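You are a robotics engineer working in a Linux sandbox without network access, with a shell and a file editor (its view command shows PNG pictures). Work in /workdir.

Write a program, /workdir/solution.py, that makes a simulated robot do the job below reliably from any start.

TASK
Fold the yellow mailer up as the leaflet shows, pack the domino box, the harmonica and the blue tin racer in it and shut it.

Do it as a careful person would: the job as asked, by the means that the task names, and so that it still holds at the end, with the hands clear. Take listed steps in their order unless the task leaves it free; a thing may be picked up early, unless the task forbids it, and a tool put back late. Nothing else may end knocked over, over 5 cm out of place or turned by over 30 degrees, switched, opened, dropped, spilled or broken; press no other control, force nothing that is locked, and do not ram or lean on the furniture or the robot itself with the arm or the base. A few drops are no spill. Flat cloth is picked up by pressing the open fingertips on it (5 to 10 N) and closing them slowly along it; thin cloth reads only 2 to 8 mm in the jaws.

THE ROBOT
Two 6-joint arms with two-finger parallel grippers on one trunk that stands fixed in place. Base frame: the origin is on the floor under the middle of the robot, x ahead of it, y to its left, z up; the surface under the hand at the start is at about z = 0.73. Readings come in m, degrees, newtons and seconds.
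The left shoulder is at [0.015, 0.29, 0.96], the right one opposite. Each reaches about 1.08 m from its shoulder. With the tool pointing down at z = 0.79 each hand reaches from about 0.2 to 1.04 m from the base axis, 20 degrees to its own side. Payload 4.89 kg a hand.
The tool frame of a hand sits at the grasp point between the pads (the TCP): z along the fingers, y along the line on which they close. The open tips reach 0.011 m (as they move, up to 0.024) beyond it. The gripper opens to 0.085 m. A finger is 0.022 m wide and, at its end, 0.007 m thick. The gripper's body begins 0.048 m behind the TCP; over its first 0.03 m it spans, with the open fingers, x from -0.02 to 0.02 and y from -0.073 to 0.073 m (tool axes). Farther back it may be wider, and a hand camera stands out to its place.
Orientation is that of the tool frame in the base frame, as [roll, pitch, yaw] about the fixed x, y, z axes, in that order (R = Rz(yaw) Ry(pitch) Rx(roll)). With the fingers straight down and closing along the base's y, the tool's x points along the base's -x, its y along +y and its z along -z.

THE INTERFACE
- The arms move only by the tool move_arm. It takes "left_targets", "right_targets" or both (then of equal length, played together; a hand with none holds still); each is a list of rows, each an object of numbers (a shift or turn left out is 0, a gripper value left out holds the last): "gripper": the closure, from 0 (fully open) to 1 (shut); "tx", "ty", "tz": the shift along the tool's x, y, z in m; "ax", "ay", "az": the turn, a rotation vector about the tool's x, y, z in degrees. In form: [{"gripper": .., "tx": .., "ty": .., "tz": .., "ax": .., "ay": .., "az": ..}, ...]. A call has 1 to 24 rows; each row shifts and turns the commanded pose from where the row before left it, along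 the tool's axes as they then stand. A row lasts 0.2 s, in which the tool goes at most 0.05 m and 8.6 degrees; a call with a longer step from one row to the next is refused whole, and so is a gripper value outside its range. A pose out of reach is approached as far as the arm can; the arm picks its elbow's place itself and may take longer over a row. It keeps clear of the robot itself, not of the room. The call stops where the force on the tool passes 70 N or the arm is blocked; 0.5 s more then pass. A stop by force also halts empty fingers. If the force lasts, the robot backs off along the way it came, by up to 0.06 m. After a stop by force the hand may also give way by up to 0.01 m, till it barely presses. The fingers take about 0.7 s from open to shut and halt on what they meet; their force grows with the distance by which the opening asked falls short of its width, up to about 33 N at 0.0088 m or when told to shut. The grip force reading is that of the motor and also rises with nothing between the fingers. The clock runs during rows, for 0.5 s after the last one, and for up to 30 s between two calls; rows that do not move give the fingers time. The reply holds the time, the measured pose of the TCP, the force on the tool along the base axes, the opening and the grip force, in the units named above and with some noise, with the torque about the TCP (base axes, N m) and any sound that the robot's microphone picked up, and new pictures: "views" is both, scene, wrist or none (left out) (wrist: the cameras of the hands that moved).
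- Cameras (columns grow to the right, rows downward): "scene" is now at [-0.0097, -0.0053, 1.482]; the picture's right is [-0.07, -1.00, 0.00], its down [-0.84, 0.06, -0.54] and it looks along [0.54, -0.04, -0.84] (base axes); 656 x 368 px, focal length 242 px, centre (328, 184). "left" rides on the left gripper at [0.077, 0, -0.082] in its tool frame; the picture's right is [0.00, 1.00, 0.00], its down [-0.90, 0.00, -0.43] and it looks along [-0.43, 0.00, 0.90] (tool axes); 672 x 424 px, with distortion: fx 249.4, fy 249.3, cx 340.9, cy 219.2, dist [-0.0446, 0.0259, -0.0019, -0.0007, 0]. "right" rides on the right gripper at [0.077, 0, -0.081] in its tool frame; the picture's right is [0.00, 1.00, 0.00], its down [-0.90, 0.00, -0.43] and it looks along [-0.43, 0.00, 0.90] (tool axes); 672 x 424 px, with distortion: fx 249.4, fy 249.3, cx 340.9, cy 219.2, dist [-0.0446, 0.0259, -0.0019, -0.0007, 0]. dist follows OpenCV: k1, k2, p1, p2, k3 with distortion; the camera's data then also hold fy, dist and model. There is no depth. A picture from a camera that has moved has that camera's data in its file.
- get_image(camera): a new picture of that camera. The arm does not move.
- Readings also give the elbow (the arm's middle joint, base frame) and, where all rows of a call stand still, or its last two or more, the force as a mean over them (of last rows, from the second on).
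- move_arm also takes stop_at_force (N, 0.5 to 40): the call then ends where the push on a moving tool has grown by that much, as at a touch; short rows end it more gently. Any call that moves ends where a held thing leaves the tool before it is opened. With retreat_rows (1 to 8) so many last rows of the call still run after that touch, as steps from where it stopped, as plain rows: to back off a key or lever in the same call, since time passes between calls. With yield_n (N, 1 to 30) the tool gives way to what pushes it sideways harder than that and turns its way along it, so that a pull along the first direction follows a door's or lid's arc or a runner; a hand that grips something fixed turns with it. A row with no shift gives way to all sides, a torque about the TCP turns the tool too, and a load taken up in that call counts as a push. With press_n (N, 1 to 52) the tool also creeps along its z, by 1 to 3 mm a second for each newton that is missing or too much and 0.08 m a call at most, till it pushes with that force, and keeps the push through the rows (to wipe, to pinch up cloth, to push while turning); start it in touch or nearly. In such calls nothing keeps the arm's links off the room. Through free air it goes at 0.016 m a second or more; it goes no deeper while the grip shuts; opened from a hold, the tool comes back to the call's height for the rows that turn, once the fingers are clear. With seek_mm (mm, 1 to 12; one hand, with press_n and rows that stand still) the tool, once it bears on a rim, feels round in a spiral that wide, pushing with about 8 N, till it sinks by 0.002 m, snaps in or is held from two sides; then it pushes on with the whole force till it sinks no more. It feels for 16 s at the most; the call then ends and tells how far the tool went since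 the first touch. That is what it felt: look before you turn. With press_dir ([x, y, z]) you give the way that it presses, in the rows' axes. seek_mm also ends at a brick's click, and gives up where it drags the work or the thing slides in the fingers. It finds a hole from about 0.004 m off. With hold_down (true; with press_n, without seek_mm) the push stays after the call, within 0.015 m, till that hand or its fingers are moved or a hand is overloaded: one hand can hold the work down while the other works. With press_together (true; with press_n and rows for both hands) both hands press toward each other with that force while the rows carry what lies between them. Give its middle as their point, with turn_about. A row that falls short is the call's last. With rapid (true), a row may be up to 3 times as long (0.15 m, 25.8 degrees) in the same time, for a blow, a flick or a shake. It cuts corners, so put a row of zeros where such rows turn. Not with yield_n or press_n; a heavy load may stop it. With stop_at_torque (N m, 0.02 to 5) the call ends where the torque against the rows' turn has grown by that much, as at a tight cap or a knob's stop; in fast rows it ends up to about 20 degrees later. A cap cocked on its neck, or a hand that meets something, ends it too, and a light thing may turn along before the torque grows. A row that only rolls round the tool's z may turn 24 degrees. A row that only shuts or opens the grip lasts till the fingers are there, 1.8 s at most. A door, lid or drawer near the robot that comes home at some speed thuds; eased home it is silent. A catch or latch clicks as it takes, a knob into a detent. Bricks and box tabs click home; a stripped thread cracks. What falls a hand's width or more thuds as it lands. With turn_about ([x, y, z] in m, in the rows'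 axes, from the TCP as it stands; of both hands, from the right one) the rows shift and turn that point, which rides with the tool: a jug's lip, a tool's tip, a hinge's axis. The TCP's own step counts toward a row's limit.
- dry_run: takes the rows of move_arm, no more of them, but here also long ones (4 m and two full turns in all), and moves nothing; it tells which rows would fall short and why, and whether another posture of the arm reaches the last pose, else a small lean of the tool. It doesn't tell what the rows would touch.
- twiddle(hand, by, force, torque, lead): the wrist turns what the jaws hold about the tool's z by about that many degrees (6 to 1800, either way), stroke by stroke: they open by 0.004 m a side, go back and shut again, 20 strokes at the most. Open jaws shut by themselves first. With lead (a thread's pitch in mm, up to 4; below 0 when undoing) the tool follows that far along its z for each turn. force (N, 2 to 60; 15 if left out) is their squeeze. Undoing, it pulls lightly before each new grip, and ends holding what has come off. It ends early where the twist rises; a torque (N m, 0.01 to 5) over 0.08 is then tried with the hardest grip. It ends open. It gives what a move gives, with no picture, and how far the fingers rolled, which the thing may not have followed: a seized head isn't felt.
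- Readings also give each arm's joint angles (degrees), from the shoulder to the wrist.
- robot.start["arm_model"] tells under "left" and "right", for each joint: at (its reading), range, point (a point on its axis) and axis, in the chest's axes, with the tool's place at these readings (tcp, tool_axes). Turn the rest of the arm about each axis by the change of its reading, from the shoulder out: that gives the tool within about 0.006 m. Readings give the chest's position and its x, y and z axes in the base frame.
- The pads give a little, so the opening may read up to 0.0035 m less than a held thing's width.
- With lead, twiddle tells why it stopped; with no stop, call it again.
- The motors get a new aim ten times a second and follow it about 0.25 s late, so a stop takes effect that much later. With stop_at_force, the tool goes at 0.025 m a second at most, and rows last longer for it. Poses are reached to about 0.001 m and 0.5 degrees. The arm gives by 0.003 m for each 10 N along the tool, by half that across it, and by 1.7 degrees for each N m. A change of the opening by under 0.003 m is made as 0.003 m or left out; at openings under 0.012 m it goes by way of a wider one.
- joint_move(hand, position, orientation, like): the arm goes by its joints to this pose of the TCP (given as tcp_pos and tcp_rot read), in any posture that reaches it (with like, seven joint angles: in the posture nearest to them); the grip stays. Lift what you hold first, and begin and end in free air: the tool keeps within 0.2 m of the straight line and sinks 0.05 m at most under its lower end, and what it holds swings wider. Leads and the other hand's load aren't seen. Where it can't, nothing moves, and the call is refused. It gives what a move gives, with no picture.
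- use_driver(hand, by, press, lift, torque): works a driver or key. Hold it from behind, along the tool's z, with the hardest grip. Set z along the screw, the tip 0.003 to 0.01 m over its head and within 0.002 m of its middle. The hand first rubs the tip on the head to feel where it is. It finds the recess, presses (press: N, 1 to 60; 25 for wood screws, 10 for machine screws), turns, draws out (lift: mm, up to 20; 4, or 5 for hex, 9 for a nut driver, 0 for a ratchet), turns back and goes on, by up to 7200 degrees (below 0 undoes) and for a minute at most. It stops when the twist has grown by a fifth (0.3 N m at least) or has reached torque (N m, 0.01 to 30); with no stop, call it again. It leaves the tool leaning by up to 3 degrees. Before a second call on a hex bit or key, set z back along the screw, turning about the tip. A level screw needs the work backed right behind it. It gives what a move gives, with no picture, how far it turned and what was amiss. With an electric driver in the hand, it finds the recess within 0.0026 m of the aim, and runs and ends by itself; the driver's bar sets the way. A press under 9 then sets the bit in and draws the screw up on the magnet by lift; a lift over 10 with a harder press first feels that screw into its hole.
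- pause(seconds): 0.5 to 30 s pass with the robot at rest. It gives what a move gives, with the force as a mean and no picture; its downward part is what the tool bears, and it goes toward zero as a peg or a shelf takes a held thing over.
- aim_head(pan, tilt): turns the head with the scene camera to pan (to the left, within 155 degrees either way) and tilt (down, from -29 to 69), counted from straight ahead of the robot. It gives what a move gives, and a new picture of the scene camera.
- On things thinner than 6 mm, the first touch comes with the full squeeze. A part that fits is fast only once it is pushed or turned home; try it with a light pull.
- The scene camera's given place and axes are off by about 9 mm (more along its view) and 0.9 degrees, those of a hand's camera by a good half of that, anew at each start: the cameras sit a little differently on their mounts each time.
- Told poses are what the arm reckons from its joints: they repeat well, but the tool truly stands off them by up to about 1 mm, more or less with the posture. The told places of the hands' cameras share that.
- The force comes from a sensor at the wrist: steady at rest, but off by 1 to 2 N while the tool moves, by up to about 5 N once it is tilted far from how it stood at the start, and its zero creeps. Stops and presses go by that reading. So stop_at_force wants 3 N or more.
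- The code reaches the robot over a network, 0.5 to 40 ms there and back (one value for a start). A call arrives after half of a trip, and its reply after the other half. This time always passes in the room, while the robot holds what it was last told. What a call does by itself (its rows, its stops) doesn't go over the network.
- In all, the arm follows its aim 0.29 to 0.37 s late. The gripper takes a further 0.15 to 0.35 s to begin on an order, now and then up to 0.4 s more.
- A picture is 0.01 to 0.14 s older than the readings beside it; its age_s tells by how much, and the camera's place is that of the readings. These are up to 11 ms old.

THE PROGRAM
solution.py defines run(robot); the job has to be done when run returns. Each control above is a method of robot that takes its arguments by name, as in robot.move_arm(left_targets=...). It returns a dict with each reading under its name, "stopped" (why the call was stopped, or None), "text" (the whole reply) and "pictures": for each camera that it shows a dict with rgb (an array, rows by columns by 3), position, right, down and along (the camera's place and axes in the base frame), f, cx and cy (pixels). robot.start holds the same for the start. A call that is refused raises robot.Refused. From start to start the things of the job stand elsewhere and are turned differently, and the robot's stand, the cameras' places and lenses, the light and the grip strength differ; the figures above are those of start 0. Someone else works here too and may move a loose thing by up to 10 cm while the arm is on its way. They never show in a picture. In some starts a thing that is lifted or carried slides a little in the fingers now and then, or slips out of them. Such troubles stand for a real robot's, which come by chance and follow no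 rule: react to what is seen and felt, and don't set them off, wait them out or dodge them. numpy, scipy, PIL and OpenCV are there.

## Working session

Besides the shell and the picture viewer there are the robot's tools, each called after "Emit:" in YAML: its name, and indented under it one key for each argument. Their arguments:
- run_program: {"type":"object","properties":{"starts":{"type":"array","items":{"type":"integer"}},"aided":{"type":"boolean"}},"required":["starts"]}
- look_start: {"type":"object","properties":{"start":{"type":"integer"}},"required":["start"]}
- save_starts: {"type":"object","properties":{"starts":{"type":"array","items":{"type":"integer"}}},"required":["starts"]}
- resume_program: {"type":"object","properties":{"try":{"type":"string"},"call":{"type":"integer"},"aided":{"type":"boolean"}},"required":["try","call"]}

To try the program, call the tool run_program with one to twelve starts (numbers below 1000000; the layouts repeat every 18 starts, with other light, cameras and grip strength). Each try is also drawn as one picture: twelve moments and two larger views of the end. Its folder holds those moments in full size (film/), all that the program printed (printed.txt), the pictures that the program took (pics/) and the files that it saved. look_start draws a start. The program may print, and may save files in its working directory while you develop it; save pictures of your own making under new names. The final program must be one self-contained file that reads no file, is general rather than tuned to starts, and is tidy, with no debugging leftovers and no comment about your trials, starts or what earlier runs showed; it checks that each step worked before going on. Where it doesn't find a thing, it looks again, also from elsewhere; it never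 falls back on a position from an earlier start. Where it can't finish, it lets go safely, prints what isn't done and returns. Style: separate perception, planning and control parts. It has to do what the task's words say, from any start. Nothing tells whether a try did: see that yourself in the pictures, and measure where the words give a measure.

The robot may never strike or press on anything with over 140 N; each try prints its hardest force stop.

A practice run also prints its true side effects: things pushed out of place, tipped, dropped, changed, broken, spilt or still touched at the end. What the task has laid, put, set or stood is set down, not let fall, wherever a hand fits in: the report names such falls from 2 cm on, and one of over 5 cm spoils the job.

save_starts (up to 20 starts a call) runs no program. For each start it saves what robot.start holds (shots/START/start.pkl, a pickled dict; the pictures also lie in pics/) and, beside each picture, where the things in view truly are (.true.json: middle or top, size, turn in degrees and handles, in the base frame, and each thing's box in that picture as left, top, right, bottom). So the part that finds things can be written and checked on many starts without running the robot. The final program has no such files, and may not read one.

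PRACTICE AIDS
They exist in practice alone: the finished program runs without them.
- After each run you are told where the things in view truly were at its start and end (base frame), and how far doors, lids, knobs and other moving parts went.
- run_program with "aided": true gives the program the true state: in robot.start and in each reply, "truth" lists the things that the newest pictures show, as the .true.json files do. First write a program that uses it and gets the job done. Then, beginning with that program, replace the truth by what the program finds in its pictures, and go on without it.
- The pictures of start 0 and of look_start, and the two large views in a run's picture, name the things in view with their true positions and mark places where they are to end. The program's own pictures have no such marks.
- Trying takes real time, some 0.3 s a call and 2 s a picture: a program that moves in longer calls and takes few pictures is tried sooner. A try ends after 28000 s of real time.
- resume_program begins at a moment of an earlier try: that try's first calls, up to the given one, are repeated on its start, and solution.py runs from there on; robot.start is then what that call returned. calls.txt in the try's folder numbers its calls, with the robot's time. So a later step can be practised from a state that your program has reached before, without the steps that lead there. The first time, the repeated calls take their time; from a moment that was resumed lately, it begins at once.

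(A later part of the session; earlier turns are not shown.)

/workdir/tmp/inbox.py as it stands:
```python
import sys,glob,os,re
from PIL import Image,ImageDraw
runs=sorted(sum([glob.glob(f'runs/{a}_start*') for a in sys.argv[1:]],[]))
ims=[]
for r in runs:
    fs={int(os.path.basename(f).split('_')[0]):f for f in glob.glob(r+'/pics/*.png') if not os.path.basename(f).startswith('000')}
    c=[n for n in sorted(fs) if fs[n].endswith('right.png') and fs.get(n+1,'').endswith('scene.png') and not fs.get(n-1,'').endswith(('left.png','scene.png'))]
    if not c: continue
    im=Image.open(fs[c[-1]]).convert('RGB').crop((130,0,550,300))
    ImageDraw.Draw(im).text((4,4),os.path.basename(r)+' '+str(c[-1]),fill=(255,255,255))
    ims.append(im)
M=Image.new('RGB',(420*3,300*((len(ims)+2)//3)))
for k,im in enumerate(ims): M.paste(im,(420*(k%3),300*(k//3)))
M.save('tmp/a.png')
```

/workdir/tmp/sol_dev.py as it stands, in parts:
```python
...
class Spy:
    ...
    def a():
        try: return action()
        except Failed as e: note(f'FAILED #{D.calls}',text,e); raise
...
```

View /workdir/tmp/a.png

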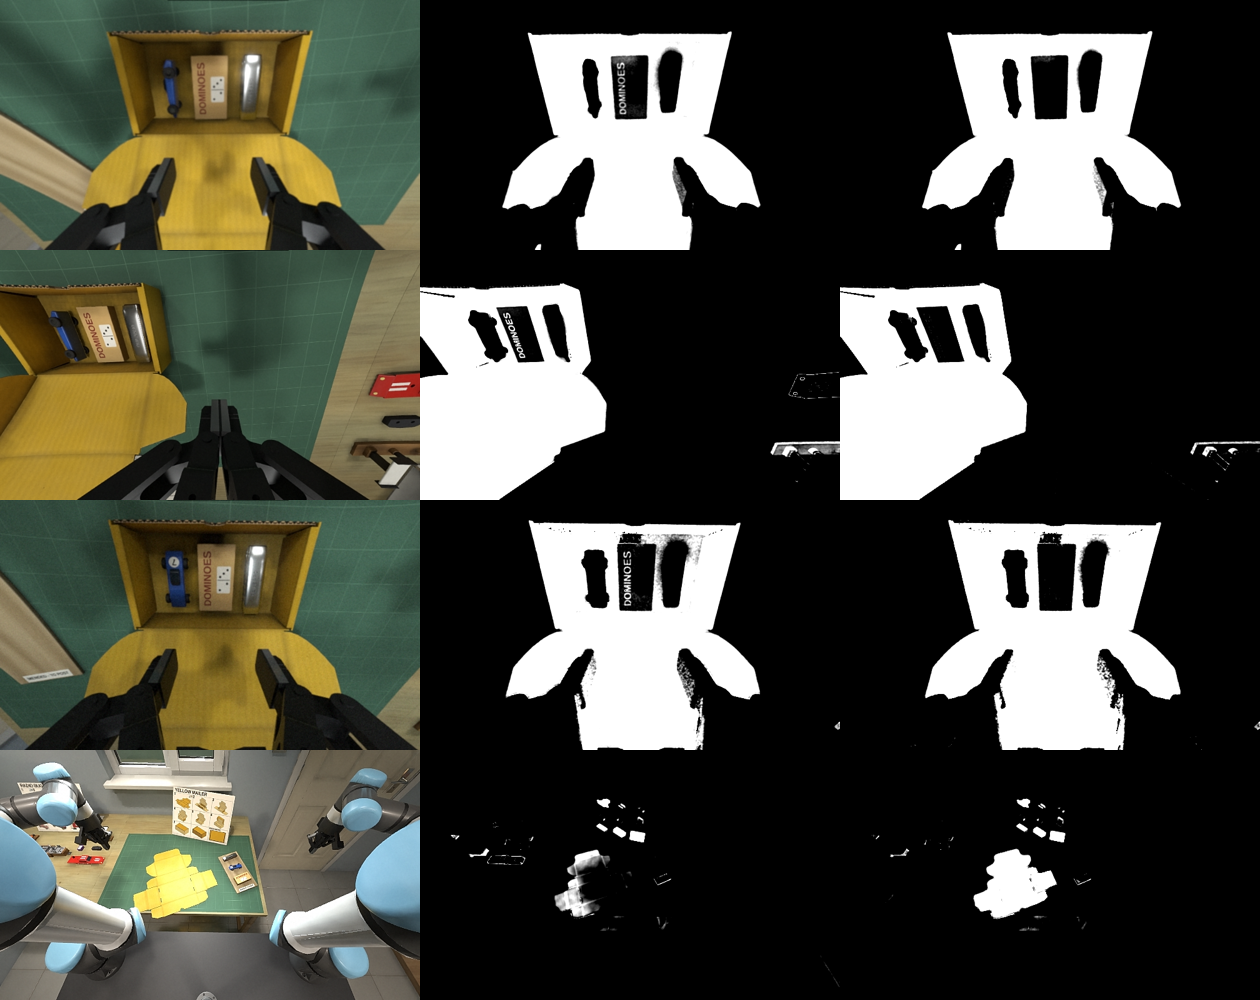

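Emit:
run_program:
  starts: [211,1030,1032,1009,1070,1066,1036]

```text
start 211: the program ran to its end; ended at 822 s after 428 calls; force stops 0; side effects: none; picture: runs/077_start211/film.png
truly, at the start (base frame, m): yellow mailer middle [0.406, 0.19, 0.731], turned -68.0 degrees; domino box middle [0.477, -0.202, 0.748], turned -64.0 degrees; yellow mailer inside top [0.41, 0.192, 0.733], turned -68.0 degrees; harmonica middle [0.634, -0.137, 0.748], turned -63.0 degrees; blue tin racer middle [0.56, -0.168, 0.748], turned -73.0 degrees; yellow mailer tuck flap middle [0.661, 0.293, 0.731], turned to -0.0 degrees (shut 90.0, open 0.0); yellow mailer lid middle [0.579, 0.26, 0.731], turned to -0.0 degrees (shut 90.0, open 0.0); posting board middle [0.542, -0.175, 0.734], turned -67.0 degrees; yellow mailer right lid wing middle [0.623, 0.152, 0.731], turned to 0.0 degrees (shut 90.0, open 0.0); yellow mailer left lid wing middle [0.536, 0.368, 0.731], turned to 0.0 degrees (shut 90.0, open 0.0); yellow mailer back wall middle [0.493, 0.225, 0.731], turned to -0.0 degrees (shut 90.0, open 0.0); yellow mailer right back ear middle [0.539, 0.107, 0.731], turned to 0.0 degrees (shut 90.0, open 0.0); mailer leaflet middle [0.9, 0.06, 0.863], turned -104.0 degrees; yellow mailer left back ear middle [0.444, 0.343, 0.731], turned to 0.0 degrees (shut 90.0, open 0.0); yellow mailer right inner wall middle [0.483, -0.002, 0.731], turned to 0.0 degrees (shut 90.0, open 0.0); yellow mailer right outer wall middle [0.457, 0.064, 0.731], turned to 0.0 degrees (shut 90.0, open 0.0)
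truly, at the end (base frame, m): yellow mailer left wall top middle [0.429, 0.304, 0.797], turned to 89.8 degrees (shut 90.0, open 0.0); yellow mailer right wall top middle [0.437, 0.103, 0.797], turned to 88.7 degrees (shut 90.0, open 0.0); yellow mailer left lid wing middle [0.429, 0.296, 0.771], turned to 89.1 degrees (shut 90.0, open 0.0); yellow mailer right lid wing middle [0.437, 0.111, 0.771], turned to 89.1 degrees (shut 90.0, open 0.0); yellow mailer left outer wall middle [0.428, 0.307, 0.764], turned to 89.6 degrees (shut 90.0, open 0.0); yellow mailer right outer wall middle [0.437, 0.1, 0.764], turned to 89.6 degrees (shut 90.0, open 0.0); yellow mailer left inner wall middle [0.429, 0.3, 0.765], turned to 89.5 degrees (shut 90.0, open 0.0); yellow mailer right inner wall middle [0.437, 0.107, 0.765], turned to 90.6 degrees (shut 90.0, open 0.0); yellow mailer left front ear middle [0.394, 0.302, 0.763], turned to 89.5 degrees (shut 90.0, open 0.0); yellow mailer lid middle [0.433, 0.203, 0.795], turned to 90.2 degrees (shut 90.0, open 0.0); yellow mailer back wall middle [0.494, 0.206, 0.764], turned to 90.9 degrees (shut 90.0, open 0.0); yellow mailer tuck flap middle [0.374, 0.201, 0.765], turned to 89.4 degrees (shut 90.0, open 0.0); yellow mailer front wall middle [0.371, 0.201, 0.764], turned to 89.4 degrees (shut 90.0, open 0.0); posting board middle [0.542, -0.175, 0.734], turned -67.0 degrees; mailer leaflet middle [0.9, 0.06, 0.863], turned -104.0 degrees
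truly, parts that move: yellow mailer tuck flap turns from 90 (shut) to 0 (open) degrees: -0 at the start, -32 to 107.4 on the way, 89.4 at the end; yellow mailer lid turns from 90 (shut) to 0 (open) degrees: -0 at the start, -82.8 to 90.2 on the way, 90.2 at the end; yellow mailer right lid wing turns from 90 (shut) to 0 (open) degrees: 0 at the start, -4 to 146.7 on the way, 89.1 at the end; yellow mailer left lid wing turns from 90 (shut) to 0 (open) degrees: 0 at the start, 0 to 147.2 on the way, 89.1 at the end; yellow mailer back wall turns from 90 (shut) to 0 (open) degrees: -0 at the start, -0.1 to 159.7 on the way, 90.9 at the end; yellow mailer right back ear turns from 90 (shut) to 0 (open) degrees: 0 at the start, -73.8 to 155.7 on the way, 89.6 at the end; yellow mailer left back ear turns from 90 (shut) to 0 (open) degrees: 0 at the start, -73.8 to 153.7 on the way, 89.6 at the end; yellow mailer right inner wall turns from 90 (shut) to 0 (open) degrees: 0 at the start, 0 to 139 on the way, 90.6 at the end
The mailer is folded, packed and shut.

start 1030: the program ran to its end; ended at 853 s after 449 calls; force stops 1, the hardest at 70 N; side effects: none; picture: runs/077_start1030/film.png
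truly, at the start (base frame, m): yellow mailer middle [0.517, 0.148, 0.731], turned -83.0 degrees; domino box middle [0.713, -0.161, 0.748], turned 125.0 degrees; yellow mailer inside top [0.521, 0.149, 0.733], turned -83.0 degrees; harmonica middle [0.568, -0.25, 0.748], turned 126.0 degrees; blue tin racer middle [0.636, -0.208, 0.748], turned 116.0 degrees; yellow mailer back wall middle [0.61, 0.159, 0.731], turned to -0.0 degrees (shut 90.0, open 0.0); yellow mailer lid middle [0.702, 0.17, 0.731], turned to -0.0 degrees (shut 90.0, open 0.0); posting board middle [0.653, -0.198, 0.734], turned 122.0 degrees; yellow mailer left back ear middle [0.594, 0.286, 0.731], turned to 0.0 degrees (shut 90.0, open 0.0); yellow mailer left lid wing middle [0.689, 0.286, 0.731], turned to 0.0 degrees (shut 90.0, open 0.0); yellow mailer tuck flap middle [0.79, 0.181, 0.731], turned to -0.0 degrees (shut 90.0, open 0.0); yellow mailer right lid wing middle [0.716, 0.055, 0.731], turned to 0.0 degrees (shut 90.0, open 0.0); yellow mailer right back ear middle [0.624, 0.032, 0.731], turned to 0.0 degrees (shut 90.0, open 0.0); yellow mailer left outer wall middle [0.501, 0.283, 0.731], turned to 0.0 degrees (shut 90.0, open 0.0); yellow mailer left wall top middle [0.496, 0.319, 0.731], turned to 0.0 degrees (shut 90.0, open 0.0); yellow mailer right inner wall middle [0.541, -0.058, 0.731], turned to 0.0 degrees (shut 90.0, open 0.0)
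truly, at the end (base frame, m): yellow mailer left wall top middle [0.486, 0.259, 0.797], turned to 90.3 degrees (shut 90.0, open 0.0); yellow mailer right wall top middle [0.511, 0.06, 0.797], turned to 88.8 degrees (shut 90.0, open 0.0); yellow mailer left lid wing middle [0.487, 0.251, 0.771], turned to 89.1 degrees (shut 90.0, open 0.0); yellow mailer left outer wall middle [0.486, 0.262, 0.764], turned to 89.6 degrees (shut 90.0, open 0.0); yellow mailer right lid wing middle [0.51, 0.068, 0.771], turned to 89.1 degrees (shut 90.0, open 0.0); yellow mailer right outer wall middle [0.511, 0.057, 0.764], turned to 89.6 degrees (shut 90.0, open 0.0); yellow mailer left inner wall middle [0.487, 0.255, 0.764], turned to 89.1 degrees (shut 90.0, open 0.0); yellow mailer right inner wall middle [0.51, 0.064, 0.765], turned to 90.6 degrees (shut 90.0, open 0.0); yellow mailer lid middle [0.499, 0.16, 0.795], turned to 90.3 degrees (shut 90.0, open 0.0); yellow mailer back wall middle [0.559, 0.167, 0.764], turned to 91.0 degrees (shut 90.0, open 0.0); yellow mailer tuck flap middle [0.44, 0.153, 0.765], turned to 89.3 degrees (shut 90.0, open 0.0); yellow mailer front wall middle [0.437, 0.152, 0.764], turned to 89.4 degrees (shut 90.0, open 0.0); posting board middle [0.653, -0.198, 0.734], turned 122.0 degrees; mailer leaflet middle [0.934, 0.048, 0.863], turned -89.0 degrees
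truly, parts that move: yellow mailer back wall turns from 90 (shut) to 0 (open) degrees: -0 at the start, -0.1 to 159.4 on the way, 91 at the end; yellow mailer lid turns from 90 (shut) to 0 (open) degrees: -0 at the start, -82.8 to 90.3 on the way, 90.3 at the end; yellow mailer left back ear turns from 90 (shut) to 0 (open) degrees: 0 at the start, -72.9 to 153.5 on the way, 89.6 at the end; yellow mailer left lid wing turns from 90 (shut) to 0 (open) degrees: 0 at the start, 0 to 147 on the way, 89.1 at the end; yellow mailer tuck flap turns from 90 (shut) to 0 (open) degrees: -0 at the start, -32.1 to 107.9 on the way, 89.3 at the end; yellow mailer right lid wing turns from 90 (shut) to 0 (open) degrees: 0 at the start, -3.6 to 147.7 on the way, 89.1 at the end; yellow mailer right back ear turns from 90 (shut) to 0 (open) degrees: 0 at the start, -72.9 to 152.4 on the way, 89.6 at the end; yellow mailer left outer wall turns from 90 (shut) to 0 (open) degrees: 0 at the start, -0.1 to 91.1 on the way, 89.6 at the end
the right wing: stopped in row 1 (left hand): the force on the tool passed its limit at 70 N (the readings are from after the stop); the commanded pose is now the measured one
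The mailer is folded, packed and shut.

start 1032: the program ran to its end; ended at 855 s after 460 calls; force stops 0; side effects: none; picture: runs/077_start1032/film.png
truly, at the start (base frame, m): yellow mailer middle [0.455, 0.099, 0.731], turned -93.0 degrees; domino box middle [0.377, -0.25, 0.748], turned -103.0 degrees; yellow mailer inside top [0.459, 0.099, 0.733], turned -93.0 degrees; harmonica middle [0.541, -0.297, 0.748], turned -102.0 degrees; blue tin racer middle [0.464, -0.275, 0.748], turned -112.0 degrees; yellow mailer back wall middle [0.549, 0.094, 0.731], turned to -0.0 degrees (shut 90.0, open 0.0); yellow mailer lid middle [0.641, 0.09, 0.731], turned to -0.0 degrees (shut 90.0, open 0.0); yellow mailer right back ear middle [0.541, -0.033, 0.731], turned to 0.0 degrees (shut 90.0, open 0.0); posting board middle [0.445, -0.27, 0.734], turned -106.0 degrees; yellow mailer left back ear middle [0.554, 0.222, 0.731], turned to 0.0 degrees (shut 90.0, open 0.0); yellow mailer right lid wing middle [0.636, -0.026, 0.731], turned to 0.0 degrees (shut 90.0, open 0.0); yellow mailer left lid wing middle [0.648, 0.206, 0.731], turned to 0.0 degrees (shut 90.0, open 0.0); yellow mailer right outer wall middle [0.448, -0.037, 0.731], turned to 0.0 degrees (shut 90.0, open 0.0); yellow mailer left outer wall middle [0.462, 0.235, 0.731], turned to 0.0 degrees (shut 90.0, open 0.0); yellow mailer tuck flap middle [0.73, 0.085, 0.731], turned to -0.0 degrees (shut 90.0, open 0.0); yellow mailer right wall top middle [0.446, -0.072, 0.731], turned to 0.0 degrees (shut 90.0, open 0.0)
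truly, at the end (base frame, m): yellow mailer left wall top middle [0.469, 0.209, 0.797], turned to 89.8 degrees (shut 90.0, open 0.0); yellow mailer right wall top middle [0.453, 0.009, 0.797], turned to 88.2 degrees (shut 90.0, open 0.0); yellow mailer left lid wing middle [0.469, 0.201, 0.771], turned to 89.1 degrees (shut 90.0, open 0.0); yellow mailer left outer wall middle [0.469, 0.212, 0.764], turned to 89.6 degrees (shut 90.0, open 0.0); yellow mailer right lid wing middle [0.454, 0.017, 0.771], turned to 89.1 degrees (shut 90.0, open 0.0); yellow mailer right outer wall middle [0.453, 0.006, 0.764], turned to 89.6 degrees (shut 90.0, open 0.0); yellow mailer left inner wall middle [0.469, 0.205, 0.765], turned to 89.6 degrees (shut 90.0, open 0.0); yellow mailer right inner wall middle [0.453, 0.013, 0.765], turned to 91.2 degrees (shut 90.0, open 0.0); yellow mailer right front ear middle [0.419, 0.012, 0.763], turned to 89.5 degrees (shut 90.0, open 0.0); yellow mailer lid middle [0.461, 0.109, 0.795], turned to 90.0 degrees (shut 90.0, open 0.0); yellow mailer back wall middle [0.522, 0.104, 0.764], turned to 91.0 degrees (shut 90.0, open 0.0); yellow mailer tuck flap middle [0.402, 0.114, 0.765], turned to 89.6 degrees (shut 90.0, open 0.0); yellow mailer front wall middle [0.399, 0.114, 0.764], turned to 89.3 degrees (shut 90.0, open 0.0); posting board middle [0.445, -0.27, 0.734], turned -106.0 degrees; mailer leaflet middle [0.918, 0.119, 0.863], turned -105.0 degrees
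truly, parts that move: yellow mailer back wall turns from 90 (shut) to 0 (open) degrees: -0 at the start, -0.1 to 159.4 on the way, 91 at the end; yellow mailer lid turns from 90 (shut) to 0 (open) degrees: -0 at the start, -81.9 to 90 on the way, 90 at the end; yellow mailer right back ear turns from 90 (shut) to 0 (open) degrees: 0 at the start, -73 to 153 on the way, 89.6 at the end; yellow mailer left back ear turns from 90 (shut) to 0 (open) degrees: 0 at the start, -73 to 153.8 on the way, 89.6 at the end; yellow mailer right lid wing turns from 90 (shut) to 0 (open) degrees: 0 at the start, -3.2 to 147 on the way, 89.1 at the end; yellow mailer left lid wing turns from 90 (shut) to 0 (open) degrees: 0 at the start, 0 to 146.7 on the way, 89.1 at the end; yellow mailer right outer wall turns from 90 (shut) to 0 (open) degrees: 0 at the start, -0.1 to 90.5 on the way, 89.6 at the end; yellow mailer left outer wall turns from 90 (shut) to 0 (open) degrees: 0 at the start, 0 to 90.4 on the way, 89.6 at the end
lifting the lid: there is no card between the fingers
packing: the fingers did not shut on it
The mailer is folded, packed and shut.

start 1009: the program ran to its end; ended at 866 s after 456 calls; force stops 0; side effects: none; picture: runs/077_start1009/film.png
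truly, at the start (base frame, m): yellow mailer middle [0.379, 0.093, 0.731], turned -67.0 degrees; domino box middle [0.343, -0.237, 0.748], turned -109.0 degrees; yellow mailer inside top [0.382, 0.095, 0.733], turned -67.0 degrees; harmonica middle [0.501, -0.301, 0.748], turned -108.0 degrees; blue tin racer middle [0.426, -0.271, 0.748], turned -118.0 degrees; yellow mailer tuck flap middle [0.631, 0.203, 0.731], turned to -0.0 degrees (shut 90.0, open 0.0); yellow mailer lid middle [0.55, 0.167, 0.731], turned to -0.0 degrees (shut 90.0, open 0.0); yellow mailer right lid wing middle [0.597, 0.061, 0.731], turned to 0.0 degrees (shut 90.0, open 0.0); yellow mailer left lid wing middle [0.504, 0.274, 0.731], turned to 0.0 degrees (shut 90.0, open 0.0); yellow mailer back wall middle [0.465, 0.131, 0.731], turned to -0.0 degrees (shut 90.0, open 0.0); posting board middle [0.408, -0.263, 0.734], turned -112.0 degrees; yellow mailer right back ear middle [0.514, 0.013, 0.731], turned to 0.0 degrees (shut 90.0, open 0.0); yellow mailer left back ear middle [0.413, 0.247, 0.731], turned to 0.0 degrees (shut 90.0, open 0.0); mailer leaflet middle [0.877, -0.059, 0.863], turned -94.0 degrees; yellow mailer right outer wall middle [0.433, -0.031, 0.731], turned to 0.0 degrees (shut 90.0, open 0.0); yellow mailer right wall top middle [0.447, -0.064, 0.731], turned to 0.0 degrees (shut 90.0, open 0.0)
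truly, at the end (base frame, m): yellow mailer left wall top middle [0.432, 0.233, 0.797], turned to 89.7 degrees (shut 90.0, open 0.0); yellow mailer right wall top middle [0.431, 0.033, 0.797], turned to 89.1 degrees (shut 90.0, open 0.0); yellow mailer left lid wing middle [0.432, 0.226, 0.771], turned to 89.0 degrees (shut 90.0, open 0.0); yellow mailer right lid wing middle [0.431, 0.041, 0.771], turned to 89.1 degrees (shut 90.0, open 0.0); yellow mailer right outer wall middle [0.431, 0.03, 0.764], turned to 89.6 degrees (shut 90.0, open 0.0); yellow mailer left outer wall middle [0.432, 0.237, 0.764], turned to 89.6 degrees (shut 90.0, open 0.0); yellow mailer right inner wall middle [0.431, 0.037, 0.765], turned to 90.3 degrees (shut 90.0, open 0.0); yellow mailer left inner wall middle [0.432, 0.229, 0.765], turned to 89.6 degrees (shut 90.0, open 0.0); yellow mailer lid middle [0.432, 0.133, 0.796], turned to 90.0 degrees (shut 90.0, open 0.0); yellow mailer back wall middle [0.492, 0.133, 0.764], turned to 90.9 degrees (shut 90.0, open 0.0); yellow mailer tuck flap middle [0.372, 0.133, 0.765], turned to 89.7 degrees (shut 90.0, open 0.0); yellow mailer front wall middle [0.369, 0.133, 0.764], turned to 89.4 degrees (shut 90.0, open 0.0); posting board middle [0.406, -0.259, 0.734], turned -112.0 degrees; mailer leaflet middle [0.877, -0.059, 0.863], turned -94.0 degrees; buggy body middle [0.55, 0.711, 0.746], turned -90.0 degrees
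truly, parts that move: yellow mailer tuck flap turns from 90 (shut) to 0 (open) degrees: -0 at the start, -31.8 to 108.4 on the way, 89.7 at the end; yellow mailer lid turns from 90 (shut) to 0 (open) degrees: -0 at the start, -82.3 to 90 on the way, 90 at the end; yellow mailer right lid wing turns from 90 (shut) to 0 (open) degrees: 0 at the start, -3.8 to 146.9 on the way, 89.1 at the end; yellow mailer left lid wing turns from 90 (shut) to 0 (open) degrees: 0 at the start, 0 to 147.2 on the way, 89 at the end; yellow mailer back wall turns from 90 (shut) to 0 (open) degrees: -0 at the start, -0.1 to 159.1 on the way, 90.9 at the end; yellow mailer right back ear turns from 90 (shut) to 0 (open) degrees: 0 at the start, -72 to 155.2 on the way, 89.6 at the end; yellow mailer left back ear turns from 90 (shut) to 0 (open) degrees: 0 at the start, -72 to 154 on the way, 89.6 at the end; yellow mailer right outer wall turns from 90 (shut) to 0 (open) degrees: 0 at the start, -1.3 to 90.5 on the way, 89.6 at the end
packing: the thing slipped from the fingers
The mailer is folded, packed and shut.

start 1070: the program ran to its end; ended at 803 s after 423 calls; force stops 0; side effects: none; picture: runs/077_start1070/film.png
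truly, at the start (base frame, m): yellow mailer middle [0.422, 0.093, 0.731], turned -80.0 degrees; domino box middle [0.51, -0.279, 0.748], turned -71.0 degrees; yellow mailer inside top [0.426, 0.094, 0.733], turned -80.0 degrees; harmonica middle [0.673, -0.232, 0.748], turned -70.0 degrees; blue tin racer middle [0.597, -0.254, 0.748], turned -80.0 degrees; posting board middle [0.577, -0.26, 0.734], turned -74.0 degrees; yellow mailer back wall middle [0.515, 0.109, 0.731], turned to -0.0 degrees (shut 90.0, open 0.0); yellow mailer lid middle [0.606, 0.125, 0.731], turned to -0.0 degrees (shut 90.0, open 0.0); yellow mailer left lid wing middle [0.587, 0.239, 0.731], turned to 0.0 degrees (shut 90.0, open 0.0); yellow mailer left back ear middle [0.492, 0.235, 0.731], turned to 0.0 degrees (shut 90.0, open 0.0); yellow mailer right lid wing middle [0.626, 0.01, 0.731], turned to 0.0 degrees (shut 90.0, open 0.0); yellow mailer right back ear middle [0.535, -0.017, 0.731], turned to 0.0 degrees (shut 90.0, open 0.0); yellow mailer tuck flap middle [0.693, 0.139, 0.731], turned to -0.0 degrees (shut 90.0, open 0.0); yellow mailer left outer wall middle [0.399, 0.228, 0.731], turned to 0.0 degrees (shut 90.0, open 0.0); yellow mailer right outer wall middle [0.445, -0.041, 0.731], turned to 0.0 degrees (shut 90.0, open 0.0); yellow mailer left wall top middle [0.393, 0.263, 0.731], turned to 0.0 degrees (shut 90.0, open 0.0)
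truly, at the end (base frame, m): yellow mailer right wall top middle [0.436, -0.001, 0.797], turned to 88.8 degrees (shut 90.0, open 0.0); yellow mailer left wall top middle [0.438, 0.2, 0.797], turned to 89.8 degrees (shut 90.0, open 0.0); yellow mailer right lid wing middle [0.436, 0.007, 0.771], turned to 89.1 degrees (shut 90.0, open 0.0); yellow mailer right outer wall middle [0.436, -0.004, 0.764], turned to 89.6 degrees (shut 90.0, open 0.0); yellow mailer left lid wing middle [0.439, 0.192, 0.771], turned to 89.1 degrees (shut 90.0, open 0.0); yellow mailer left outer wall middle [0.438, 0.203, 0.764], turned to 89.6 degrees (shut 90.0, open 0.0); yellow mailer right inner wall middle [0.436, 0.003, 0.765], turned to 90.5 degrees (shut 90.0, open 0.0); yellow mailer left inner wall middle [0.438, 0.196, 0.765], turned to 89.6 degrees (shut 90.0, open 0.0); yellow mailer left front ear middle [0.404, 0.2, 0.763], turned to 89.5 degrees (shut 90.0, open 0.0); yellow mailer lid middle [0.438, 0.1, 0.795], turned to 90.4 degrees (shut 90.0, open 0.0); yellow mailer back wall middle [0.498, 0.099, 0.764], turned to 90.9 degrees (shut 90.0, open 0.0); yellow mailer tuck flap middle [0.378, 0.1, 0.765], turned to 89.2 degrees (shut 90.0, open 0.0); yellow mailer front wall middle [0.375, 0.1, 0.764], turned to 89.5 degrees (shut 90.0, open 0.0); posting board middle [0.577, -0.26, 0.734], turned -74.0 degrees
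truly, parts that move: yellow mailer back wall turns from 90 (shut) to 0 (open) degrees: -0 at the start, -0.1 to 159.6 on the way, 90.9 at the end; yellow mailer lid turns from 90 (shut) to 0 (open) degrees: -0 at the start, -82.4 to 90.4 on the way, 90.4 at the end; yellow mailer left lid wing turns from 90 (shut) to 0 (open) degrees: 0 at the start, 0 to 147.1 on the way, 89.1 at the end; yellow mailer left back ear turns from 90 (shut) to 0 (open) degrees: 0 at the start, -73.6 to 154.1 on the way, 89.6 at the end; yellow mailer right lid wing turns from 90 (shut) to 0 (open) degrees: 0 at the start, -3.6 to 146.8 on the way, 89.1 at the end; yellow mailer right back ear turns from 90 (shut) to 0 (open) degrees: 0 at the start, -73.6 to 154.2 on the way, 89.6 at the end; yellow mailer tuck flap turns from 90 (shut) to 0 (open) degrees: -0 at the start, -31.8 to 108.5 on the way, 89.2 at the end; yellow mailer left outer wall turns from 90 (shut) to 0 (open) degrees: 0 at the start, -0.1 to 90.4 on the way, 89.6 at the end
The mailer is folded, packed and shut.

start 1066: the program ran to its end; ended at 828 s after 427 calls; force stops 0; side effects: none; picture: runs/077_start1066/film.png
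truly, at the start (base frame, m): yellow mailer middle [0.517, 0.148, 0.731], turned -83.0 degrees; domino box middle [0.713, -0.161, 0.748], turned 125.0 degrees; yellow mailer inside top [0.521, 0.149, 0.733], turned -83.0 degrees; harmonica middle [0.568, -0.25, 0.748], turned 126.0 degrees; blue tin racer middle [0.636, -0.208, 0.748], turned 116.0 degrees; posting board middle [0.653, -0.198, 0.734], turned 122.0 degrees; yellow mailer back wall middle [0.61, 0.159, 0.731], turned to -0.0 degrees (shut 90.0, open 0.0); yellow mailer lid middle [0.702, 0.17, 0.731], turned to -0.0 degrees (shut 90.0, open 0.0); yellow mailer left back ear middle [0.594, 0.286, 0.731], turned to 0.0 degrees (shut 90.0, open 0.0); yellow mailer right back ear middle [0.624, 0.032, 0.731], turned to 0.0 degrees (shut 90.0, open 0.0); yellow mailer left outer wall middle [0.501, 0.283, 0.731], turned to 0.0 degrees (shut 90.0, open 0.0); yellow mailer left lid wing middle [0.689, 0.286, 0.731], turned to 0.0 degrees (shut 90.0, open 0.0); yellow mailer right outer wall middle [0.533, 0.013, 0.731], turned to 0.0 degrees (shut 90.0, open 0.0); yellow mailer front wall middle [0.424, 0.137, 0.731], turned to 0.0 degrees (shut 90.0, open 0.0); yellow mailer right lid wing middle [0.716, 0.055, 0.731], turned to 0.0 degrees (shut 90.0, open 0.0); yellow mailer left wall top middle [0.496, 0.319, 0.731], turned to 0.0 degrees (shut 90.0, open 0.0)
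truly, at the end (base frame, m): yellow mailer left wall top middle [0.505, 0.252, 0.797], turned to 88.5 degrees (shut 90.0, open 0.0); yellow mailer right wall top middle [0.494, 0.052, 0.797], turned to 89.3 degrees (shut 90.0, open 0.0); yellow mailer left lid wing middle [0.505, 0.244, 0.771], turned to 89.1 degrees (shut 90.0, open 0.0); yellow mailer right lid wing middle [0.495, 0.06, 0.771], turned to 89.1 degrees (shut 90.0, open 0.0); yellow mailer left outer wall middle [0.505, 0.256, 0.764], turned to 89.6 degrees (shut 90.0, open 0.0); yellow mailer right outer wall middle [0.494, 0.049, 0.764], turned to 89.6 degrees (shut 90.0, open 0.0); yellow mailer left inner wall middle [0.505, 0.248, 0.765], turned to 90.9 degrees (shut 90.0, open 0.0); yellow mailer right inner wall middle [0.495, 0.056, 0.765], turned to 90.1 degrees (shut 90.0, open 0.0); yellow mailer lid middle [0.5, 0.152, 0.795], turned to 90.2 degrees (shut 90.0, open 0.0); yellow mailer back wall middle [0.561, 0.149, 0.764], turned to 91.0 degrees (shut 90.0, open 0.0); yellow mailer tuck flap middle [0.441, 0.155, 0.765], turned to 89.4 degrees (shut 90.0, open 0.0); yellow mailer front wall middle [0.438, 0.155, 0.764], turned to 89.3 degrees (shut 90.0, open 0.0); posting board middle [0.653, -0.198, 0.734], turned 122.0 degrees; mailer leaflet middle [0.934, 0.048, 0.863], turned -89.0 degrees
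truly, parts that move: yellow mailer back wall turns from 90 (shut) to 0 (open) degrees: -0 at the start, -0.1 to 159.6 on the way, 91 at the end; yellow mailer lid turns from 90 (shut) to 0 (open) degrees: -0 at the start, -82.2 to 90.2 on the way, 90.2 at the end; yellow mailer left back ear turns from 90 (shut) to 0 (open) degrees: 0 at the start, -73.3 to 153.5 on the way, 89.6 at the end; yellow mailer right back ear turns from 90 (shut) to 0 (open) degrees: 0 at the start, -73.3 to 152.5 on the way, 89.6 at the end; yellow mailer left outer wall turns from 90 (shut) to 0 (open) degrees: 0 at the start, -0.1 to 90.4 on the way, 89.6 at the end; yellow mailer left lid wing turns from 90 (shut) to 0 (open) degrees: 0 at the start, 0 to 147.2 on the way, 89.1 at the end; yellow mailer right outer wall turns from 90 (shut) to 0 (open) degrees: 0 at the start, -1.6 to 90.5 on the way, 89.6 at the end; yellow mailer front wall turns from 90 (shut) to 0 (open) degrees: 0 at the start, 0 to 159.4 on the way, 89.3 at the end
The mailer is folded, packed and shut.

start 1036: the program ran to its end; ended at 836 s after 446 calls; force stops 0; side effects: none; picture: runs/077_start1036/film.png
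truly, at the start (base frame, m): yellow mailer middle [0.393, 0.2, 0.731], turned -102.0 degrees; domino box middle [0.54, -0.156, 0.748], turned -90.0 degrees; yellow mailer inside top [0.397, 0.199, 0.733], turned -102.0 degrees; harmonica middle [0.709, -0.164, 0.748], turned -89.0 degrees; blue tin racer middle [0.63, -0.16, 0.748], turned -99.0 degrees; yellow mailer left lid wing middle [0.599, 0.276, 0.731], turned to 0.0 degrees (shut 90.0, open 0.0); yellow mailer left back ear middle [0.509, 0.306, 0.731], turned to 0.0 degrees (shut 90.0, open 0.0); yellow mailer lid middle [0.575, 0.162, 0.731], turned to -0.0 degrees (shut 90.0, open 0.0); yellow mailer tuck flap middle [0.662, 0.144, 0.731], turned to -0.0 degrees (shut 90.0, open 0.0); yellow mailer back wall middle [0.485, 0.181, 0.731], turned to -0.0 degrees (shut 90.0, open 0.0); yellow mailer left outer wall middle [0.42, 0.333, 0.731], turned to 0.0 degrees (shut 90.0, open 0.0); yellow mailer left wall top middle [0.427, 0.368, 0.731], turned to 0.0 degrees (shut 90.0, open 0.0); yellow mailer left inner wall middle [0.435, 0.402, 0.731], turned to 0.0 degrees (shut 90.0, open 0.0); posting board middle [0.61, -0.159, 0.734], turned -93.0 degrees; yellow mailer right lid wing middle [0.553, 0.048, 0.731], turned to 0.0 degrees (shut 90.0, open 0.0); yellow mailer right back ear middle [0.458, 0.056, 0.731], turned to 0.0 degrees (shut 90.0, open 0.0)
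truly, at the end (base frame, m): yellow mailer left wall top middle [0.45, 0.306, 0.797], turned to 89.7 degrees (shut 90.0, open 0.0); yellow mailer right wall top middle [0.443, 0.105, 0.796], turned to 90.7 degrees (shut 90.0, open 0.0); yellow mailer left lid wing middle [0.45, 0.298, 0.771], turned to 89.1 degrees (shut 90.0, open 0.0); yellow mailer left outer wall middle [0.451, 0.309, 0.764], turned to 89.6 degrees (shut 90.0, open 0.0); yellow mailer right lid wing middle [0.443, 0.113, 0.771], turned to 89.1 degrees (shut 90.0, open 0.0); yellow mailer right outer wall middle [0.443, 0.102, 0.764], turned to 89.6 degrees (shut 90.0, open 0.0); yellow mailer left inner wall middle [0.45, 0.302, 0.765], turned to 89.7 degrees (shut 90.0, open 0.0); yellow mailer right inner wall middle [0.443, 0.109, 0.764], turned to 88.7 degrees (shut 90.0, open 0.0); yellow mailer right front ear middle [0.409, 0.107, 0.763], turned to 89.5 degrees (shut 90.0, open 0.0); yellow mailer lid middle [0.447, 0.206, 0.795], turned to 90.3 degrees (shut 90.0, open 0.0); yellow mailer back wall middle [0.508, 0.203, 0.764], turned to 91.0 degrees (shut 90.0, open 0.0); yellow mailer tuck flap middle [0.388, 0.208, 0.765], turned to 89.4 degrees (shut 90.0, open 0.0); yellow mailer front wall middle [0.385, 0.208, 0.764], turned to 89.4 degrees (shut 90.0, open 0.0); posting board middle [0.61, -0.159, 0.734], turned -93.0 degrees
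truly, parts that move: yellow mailer left lid wing turns from 90 (shut) to 0 (open) degrees: 0 at the start, 0 to 147.2 on the way, 89.1 at the end; yellow mailer left back ear turns from 90 (shut) to 0 (open) degrees: 0 at the start, -73.3 to 153.9 on the way, 89.6 at the end; yellow mailer lid turns from 90 (shut) to 0 (open) degrees: -0 at the start, -83.3 to 90.3 on the way, 90.3 at the end; yellow mailer tuck flap turns from 90 (shut) to 0 (open) degrees: -0 at the start, -32.2 to 108.3 on the way, 89.4 at the end; yellow mailer back wall turns from 90 (shut) to 0 (open) degrees: -0 at the start, -0.1 to 159.6 on the way, 91 at the end; yellow mailer left outer wall turns from 90 (shut) to 0 (open) degrees: 0 at the start, -0.1 to 90.5 on the way, 89.6 at the end; yellow mailer left wall top turns from 90 (shut) to 0 (open) degrees: 0 at the start, -3.4 to 91.7 on the way, 89.7 at the end; yellow mailer left inner wall turns from 90 (shut) to 0 (open) degrees: 0 at the start, -0.1 to 127.7 on the way, 89.7 at the end
The mailer is folded, packed and shut.
```

```bash
cd /workdir; cmp solution.py tmp/new.py && cp solution.py tmp/final_v3.py; python tmp/inbox.py 077; python - <<'E'
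from PIL import Image
im=Image.open('/workdir/tmp/a.png'); im.resize((im.width*3//4,im.height*3//4)).save('/workdir/tmp/a.png')
E
```

```text
(no output)
```

View /workdir/tmp/a.png

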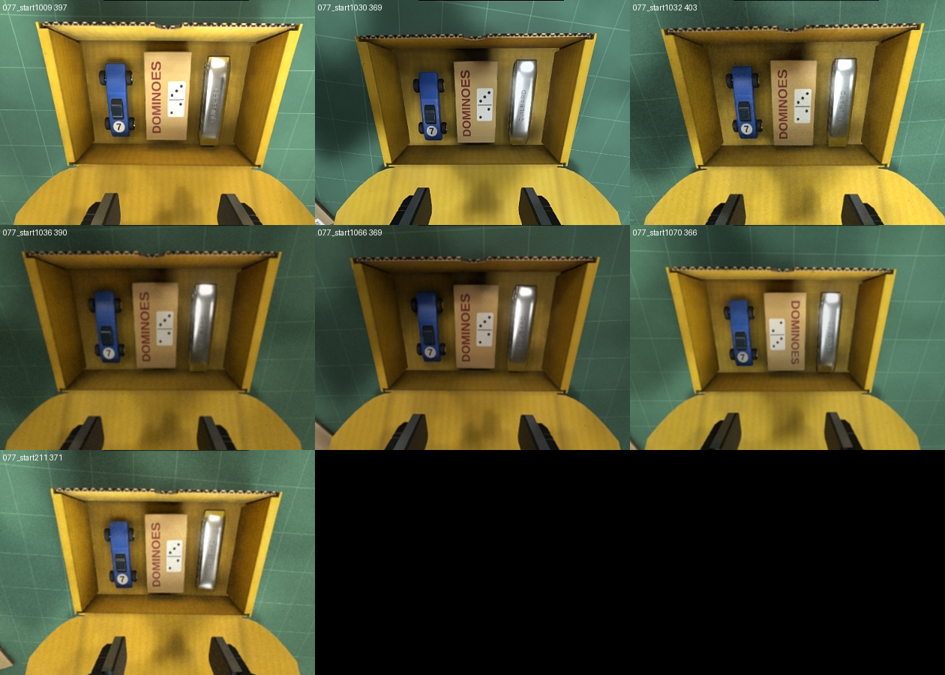

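Emit:
run_program:
  starts: [212,213,214,215,216,217,221,223,227,229]

```text
start 212: the program ran to its end; ended at 844 s after 438 calls; force stops 0; side effects: none; picture: runs/078_start212/film.png
truly, at the start (base frame, m): yellow mailer middle [0.44, 0.213, 0.731], turned -91.0 degrees; domino box middle [0.547, -0.209, 0.748], turned -55.0 degrees; yellow mailer inside top [0.444, 0.213, 0.733], turned -91.0 degrees; harmonica middle [0.692, -0.12, 0.748], turned -54.0 degrees; blue tin racer middle [0.624, -0.162, 0.748], turned -64.0 degrees; yellow mailer left lid wing middle [0.628, 0.327, 0.731], turned to 0.0 degrees (shut 90.0, open 0.0); yellow mailer lid middle [0.626, 0.211, 0.731], turned to -0.0 degrees (shut 90.0, open 0.0); yellow mailer back wall middle [0.534, 0.212, 0.731], turned to -0.0 degrees (shut 90.0, open 0.0); yellow mailer left back ear middle [0.534, 0.339, 0.731], turned to 0.0 degrees (shut 90.0, open 0.0); yellow mailer tuck flap middle [0.715, 0.21, 0.731], turned to -0.0 degrees (shut 90.0, open 0.0); yellow mailer right lid wing middle [0.626, 0.094, 0.731], turned to 0.0 degrees (shut 90.0, open 0.0); yellow mailer left outer wall middle [0.441, 0.349, 0.731], turned to 0.0 degrees (shut 90.0, open 0.0); posting board middle [0.607, -0.173, 0.734], turned -58.0 degrees; yellow mailer left wall top middle [0.442, 0.384, 0.731], turned to 0.0 degrees (shut 90.0, open 0.0); yellow mailer right back ear middle [0.531, 0.084, 0.731], turned to 0.0 degrees (shut 90.0, open 0.0); mailer leaflet middle [0.902, 0.213, 0.863], turned -85.0 degrees
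truly, at the end (base frame, m): yellow mailer right wall top middle [0.451, 0.104, 0.797], turned to 88.8 degrees (shut 90.0, open 0.0); yellow mailer left wall top middle [0.45, 0.304, 0.797], turned to 88.9 degrees (shut 90.0, open 0.0); yellow mailer right lid wing middle [0.451, 0.111, 0.771], turned to 89.1 degrees (shut 90.0, open 0.0); yellow mailer right outer wall middle [0.451, 0.1, 0.764], turned to 89.6 degrees (shut 90.0, open 0.0); yellow mailer left lid wing middle [0.45, 0.296, 0.771], turned to 89.1 degrees (shut 90.0, open 0.0); yellow mailer left outer wall middle [0.45, 0.307, 0.764], turned to 89.6 degrees (shut 90.0, open 0.0); yellow mailer right inner wall middle [0.451, 0.107, 0.765], turned to 90.6 degrees (shut 90.0, open 0.0); yellow mailer left inner wall middle [0.45, 0.3, 0.765], turned to 90.5 degrees (shut 90.0, open 0.0); yellow mailer right front ear middle [0.416, 0.104, 0.763], turned to 89.5 degrees (shut 90.0, open 0.0); yellow mailer left front ear middle [0.416, 0.304, 0.763], turned to 89.5 degrees (shut 90.0, open 0.0); yellow mailer lid middle [0.451, 0.204, 0.795], turned to 90.5 degrees (shut 90.0, open 0.0); yellow mailer back wall middle [0.511, 0.204, 0.764], turned to 90.9 degrees (shut 90.0, open 0.0); yellow mailer tuck flap middle [0.391, 0.204, 0.764], turned to 89.1 degrees (shut 90.0, open 0.0); yellow mailer front wall middle [0.388, 0.204, 0.764], turned to 89.4 degrees (shut 90.0, open 0.0); posting board middle [0.607, -0.173, 0.734], turned -58.0 degrees
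truly, parts that move: yellow mailer left lid wing turns from 90 (shut) to 0 (open) degrees: 0 at the start, 0 to 147.4 on the way, 89.1 at the end; yellow mailer lid turns from 90 (shut) to 0 (open) degrees: -0 at the start, -82.8 to 90.5 on the way, 90.5 at the end; yellow mailer back wall turns from 90 (shut) to 0 (open) degrees: -0 at the start, -0.1 to 159 on the way, 90.9 at the end; yellow mailer left back ear turns from 90 (shut) to 0 (open) degrees: 0 at the start, -71.6 to 153.3 on the way, 89.6 at the end; yellow mailer tuck flap turns from 90 (shut) to 0 (open) degrees: -0 at the start, -31.9 to 108.4 on the way, 89.1 at the end; yellow mailer right lid wing turns from 90 (shut) to 0 (open) degrees: 0 at the start, -3.5 to 146.7 on the way, 89.1 at the end; yellow mailer left outer wall turns from 90 (shut) to 0 (open) degrees: 0 at the start, -0.1 to 90.4 on the way, 89.6 at the end; yellow mailer left wall top turns from 90 (shut) to 0 (open) degrees: 0 at the start, -3.1 to 91.1 on the way, 88.9 at the end
The mailer is folded, packed and shut.

start 213: the program ran to its end; ended at 888 s after 458 calls; force stops 0; side effects: none; picture: runs/078_start213/film.png
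truly, at the start (base frame, m): yellow mailer middle [0.346, 0.202, 0.731], turned -74.0 degrees; domino box middle [0.497, -0.097, 0.748], turned 111.0 degrees; yellow mailer inside top [0.35, 0.203, 0.733], turned -74.0 degrees; harmonica middle [0.335, -0.149, 0.748], turned 112.0 degrees; blue tin racer middle [0.411, -0.125, 0.748], turned 102.0 degrees; yellow mailer left lid wing middle [0.495, 0.364, 0.731], turned to 0.0 degrees (shut 90.0, open 0.0); yellow mailer tuck flap middle [0.611, 0.276, 0.731], turned to -0.0 degrees (shut 90.0, open 0.0); yellow mailer lid middle [0.526, 0.252, 0.731], turned to -0.0 degrees (shut 90.0, open 0.0); yellow mailer left back ear middle [0.401, 0.35, 0.731], turned to 0.0 degrees (shut 90.0, open 0.0); yellow mailer back wall middle [0.437, 0.227, 0.731], turned to -0.0 degrees (shut 90.0, open 0.0); posting board middle [0.43, -0.118, 0.734], turned 108.0 degrees; yellow mailer right lid wing middle [0.558, 0.141, 0.731], turned to 0.0 degrees (shut 90.0, open 0.0); mailer leaflet middle [0.834, 0.18, 0.863], turned -103.0 degrees; yellow mailer right inner wall middle [0.402, 0.003, 0.731], turned to 0.0 degrees (shut 90.0, open 0.0); yellow mailer left outer wall middle [0.31, 0.333, 0.731], turned to 0.0 degrees (shut 90.0, open 0.0); yellow mailer left wall top middle [0.3, 0.368, 0.731], turned to 0.0 degrees (shut 90.0, open 0.0)
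truly, at the end (base frame, m): yellow mailer left wall top middle [0.412, 0.335, 0.797], turned to 90.2 degrees (shut 90.0, open 0.0); yellow mailer right wall top middle [0.44, 0.136, 0.797], turned to 87.8 degrees (shut 90.0, open 0.0); yellow mailer left lid wing middle [0.414, 0.327, 0.771], turned to 89.1 degrees (shut 90.0, open 0.0); yellow mailer left outer wall middle [0.412, 0.338, 0.764], turned to 89.6 degrees (shut 90.0, open 0.0); yellow mailer right lid wing middle [0.44, 0.144, 0.771], turned to 89.1 degrees (shut 90.0, open 0.0); yellow mailer right outer wall middle [0.441, 0.133, 0.764], turned to 89.6 degrees (shut 90.0, open 0.0); yellow mailer left inner wall middle [0.413, 0.331, 0.764], turned to 89.2 degrees (shut 90.0, open 0.0); yellow mailer right inner wall middle [0.44, 0.14, 0.765], turned to 91.5 degrees (shut 90.0, open 0.0); yellow mailer lid middle [0.427, 0.236, 0.795], turned to 90.7 degrees (shut 90.0, open 0.0); yellow mailer back wall middle [0.487, 0.244, 0.764], turned to 90.9 degrees (shut 90.0, open 0.0); yellow mailer tuck flap middle [0.368, 0.227, 0.764], turned to 88.9 degrees (shut 90.0, open 0.0); yellow mailer front wall middle [0.365, 0.227, 0.764], turned to 89.5 degrees (shut 90.0, open 0.0); posting board middle [0.43, -0.118, 0.734], turned 108.0 degrees; mailer leaflet middle [0.834, 0.18, 0.863], turned -103.0 degrees; buggy body middle [0.55, 0.811, 0.746], turned -90.0 degrees
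truly, parts that move: yellow mailer left lid wing turns from 90 (shut) to 0 (open) degrees: 0 at the start, 0 to 147.3 on the way, 89.1 at the end; yellow mailer tuck flap turns from 90 (shut) to 0 (open) degrees: -0 at the start, -31.5 to 107.6 on the way, 88.9 at the end; yellow mailer lid turns from 90 (shut) to 0 (open) degrees: -0 at the start, -82.5 to 90.7 on the way, 90.7 at the end; yellow mailer left back ear turns from 90 (shut) to 0 (open) degrees: 0 at the start, -72.8 to 153.7 on the way, 89.6 at the end; yellow mailer back wall turns from 90 (shut) to 0 (open) degrees: -0 at the start, -0.1 to 159.4 on the way, 90.9 at the end; yellow mailer right lid wing turns from 90 (shut) to 0 (open) degrees: 0 at the start, -3.6 to 147.5 on the way, 89.1 at the end; yellow mailer right inner wall turns from 90 (shut) to 0 (open) degrees: 0 at the start, -0.1 to 139.3 on the way, 91.5 at the end; yellow mailer left outer wall turns from 90 (shut) to 0 (open) degrees: 0 at the start, -0.1 to 90.5 on the way, 89.6 at the end
The mailer is folded, packed and shut.

start 214: the program ran to its end; ended at 884 s after 473 calls; force stops 0; side effects: none; picture: runs/078_start214/film.png
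truly, at the start (base frame, m): yellow mailer middle [0.69, 0.215, 0.731], turned -130.0 degrees; domino box middle [0.478, -0.085, 0.748], turned -144.0 degrees; yellow mailer inside top [0.694, 0.212, 0.733], turned -130.0 degrees; harmonica middle [0.572, -0.226, 0.748], turned -143.0 degrees; blue tin racer middle [0.528, -0.16, 0.748], turned -153.0 degrees; mailer leaflet middle [0.969, -0.27, 0.863], turned -124.0 degrees; yellow mailer front wall middle [0.618, 0.275, 0.731], turned to 0.0 degrees (shut 90.0, open 0.0); yellow mailer right front ear middle [0.538, 0.176, 0.731], turned to -0.0 degrees (shut 90.0, open 0.0); yellow mailer left front ear middle [0.701, 0.372, 0.731], turned to -0.0 degrees (shut 90.0, open 0.0); yellow mailer right outer wall middle [0.604, 0.11, 0.731], turned to 0.0 degrees (shut 90.0, open 0.0); yellow mailer right wall top middle [0.581, 0.083, 0.731], turned to 0.0 degrees (shut 90.0, open 0.0); yellow mailer right inner wall middle [0.558, 0.056, 0.731], turned to 0.0 degrees (shut 90.0, open 0.0); posting board middle [0.516, -0.143, 0.734], turned -147.0 degrees; yellow mailer left outer wall middle [0.777, 0.32, 0.731], turned to 0.0 degrees (shut 90.0, open 0.0); yellow mailer back wall middle [0.763, 0.155, 0.731], turned to -0.0 degrees (shut 90.0, open 0.0); yellow mailer right back ear middle [0.68, 0.058, 0.731], turned to 0.0 degrees (shut 90.0, open 0.0)
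truly, at the end (base frame, m): yellow mailer left wall top middle [0.591, 0.212, 0.797], turned to 88.4 degrees (shut 90.0, open 0.0); yellow mailer right wall top middle [0.681, 0.033, 0.797], turned to 89.0 degrees (shut 90.0, open 0.0); yellow mailer left lid wing middle [0.595, 0.205, 0.771], turned to 89.1 degrees (shut 90.0, open 0.0); yellow mailer right lid wing middle [0.678, 0.04, 0.771], turned to 89.1 degrees (shut 90.0, open 0.0); yellow mailer left outer wall middle [0.59, 0.215, 0.764], turned to 89.6 degrees (shut 90.0, open 0.0); yellow mailer right outer wall middle [0.682, 0.03, 0.764], turned to 89.6 degrees (shut 90.0, open 0.0); yellow mailer left inner wall middle [0.593, 0.209, 0.765], turned to 90.9 degrees (shut 90.0, open 0.0); yellow mailer right inner wall middle [0.679, 0.036, 0.765], turned to 90.4 degrees (shut 90.0, open 0.0); yellow mailer lid middle [0.636, 0.123, 0.795], turned to 90.6 degrees (shut 90.0, open 0.0); yellow mailer back wall middle [0.69, 0.15, 0.764], turned to 91.0 degrees (shut 90.0, open 0.0); yellow mailer tuck flap middle [0.583, 0.096, 0.764], turned to 89.1 degrees (shut 90.0, open 0.0); yellow mailer front wall middle [0.581, 0.095, 0.764], turned to 89.3 degrees (shut 90.0, open 0.0); posting board middle [0.516, -0.143, 0.734], turned -147.0 degrees; mailer leaflet middle [0.969, -0.27, 0.863], turned -124.0 degrees
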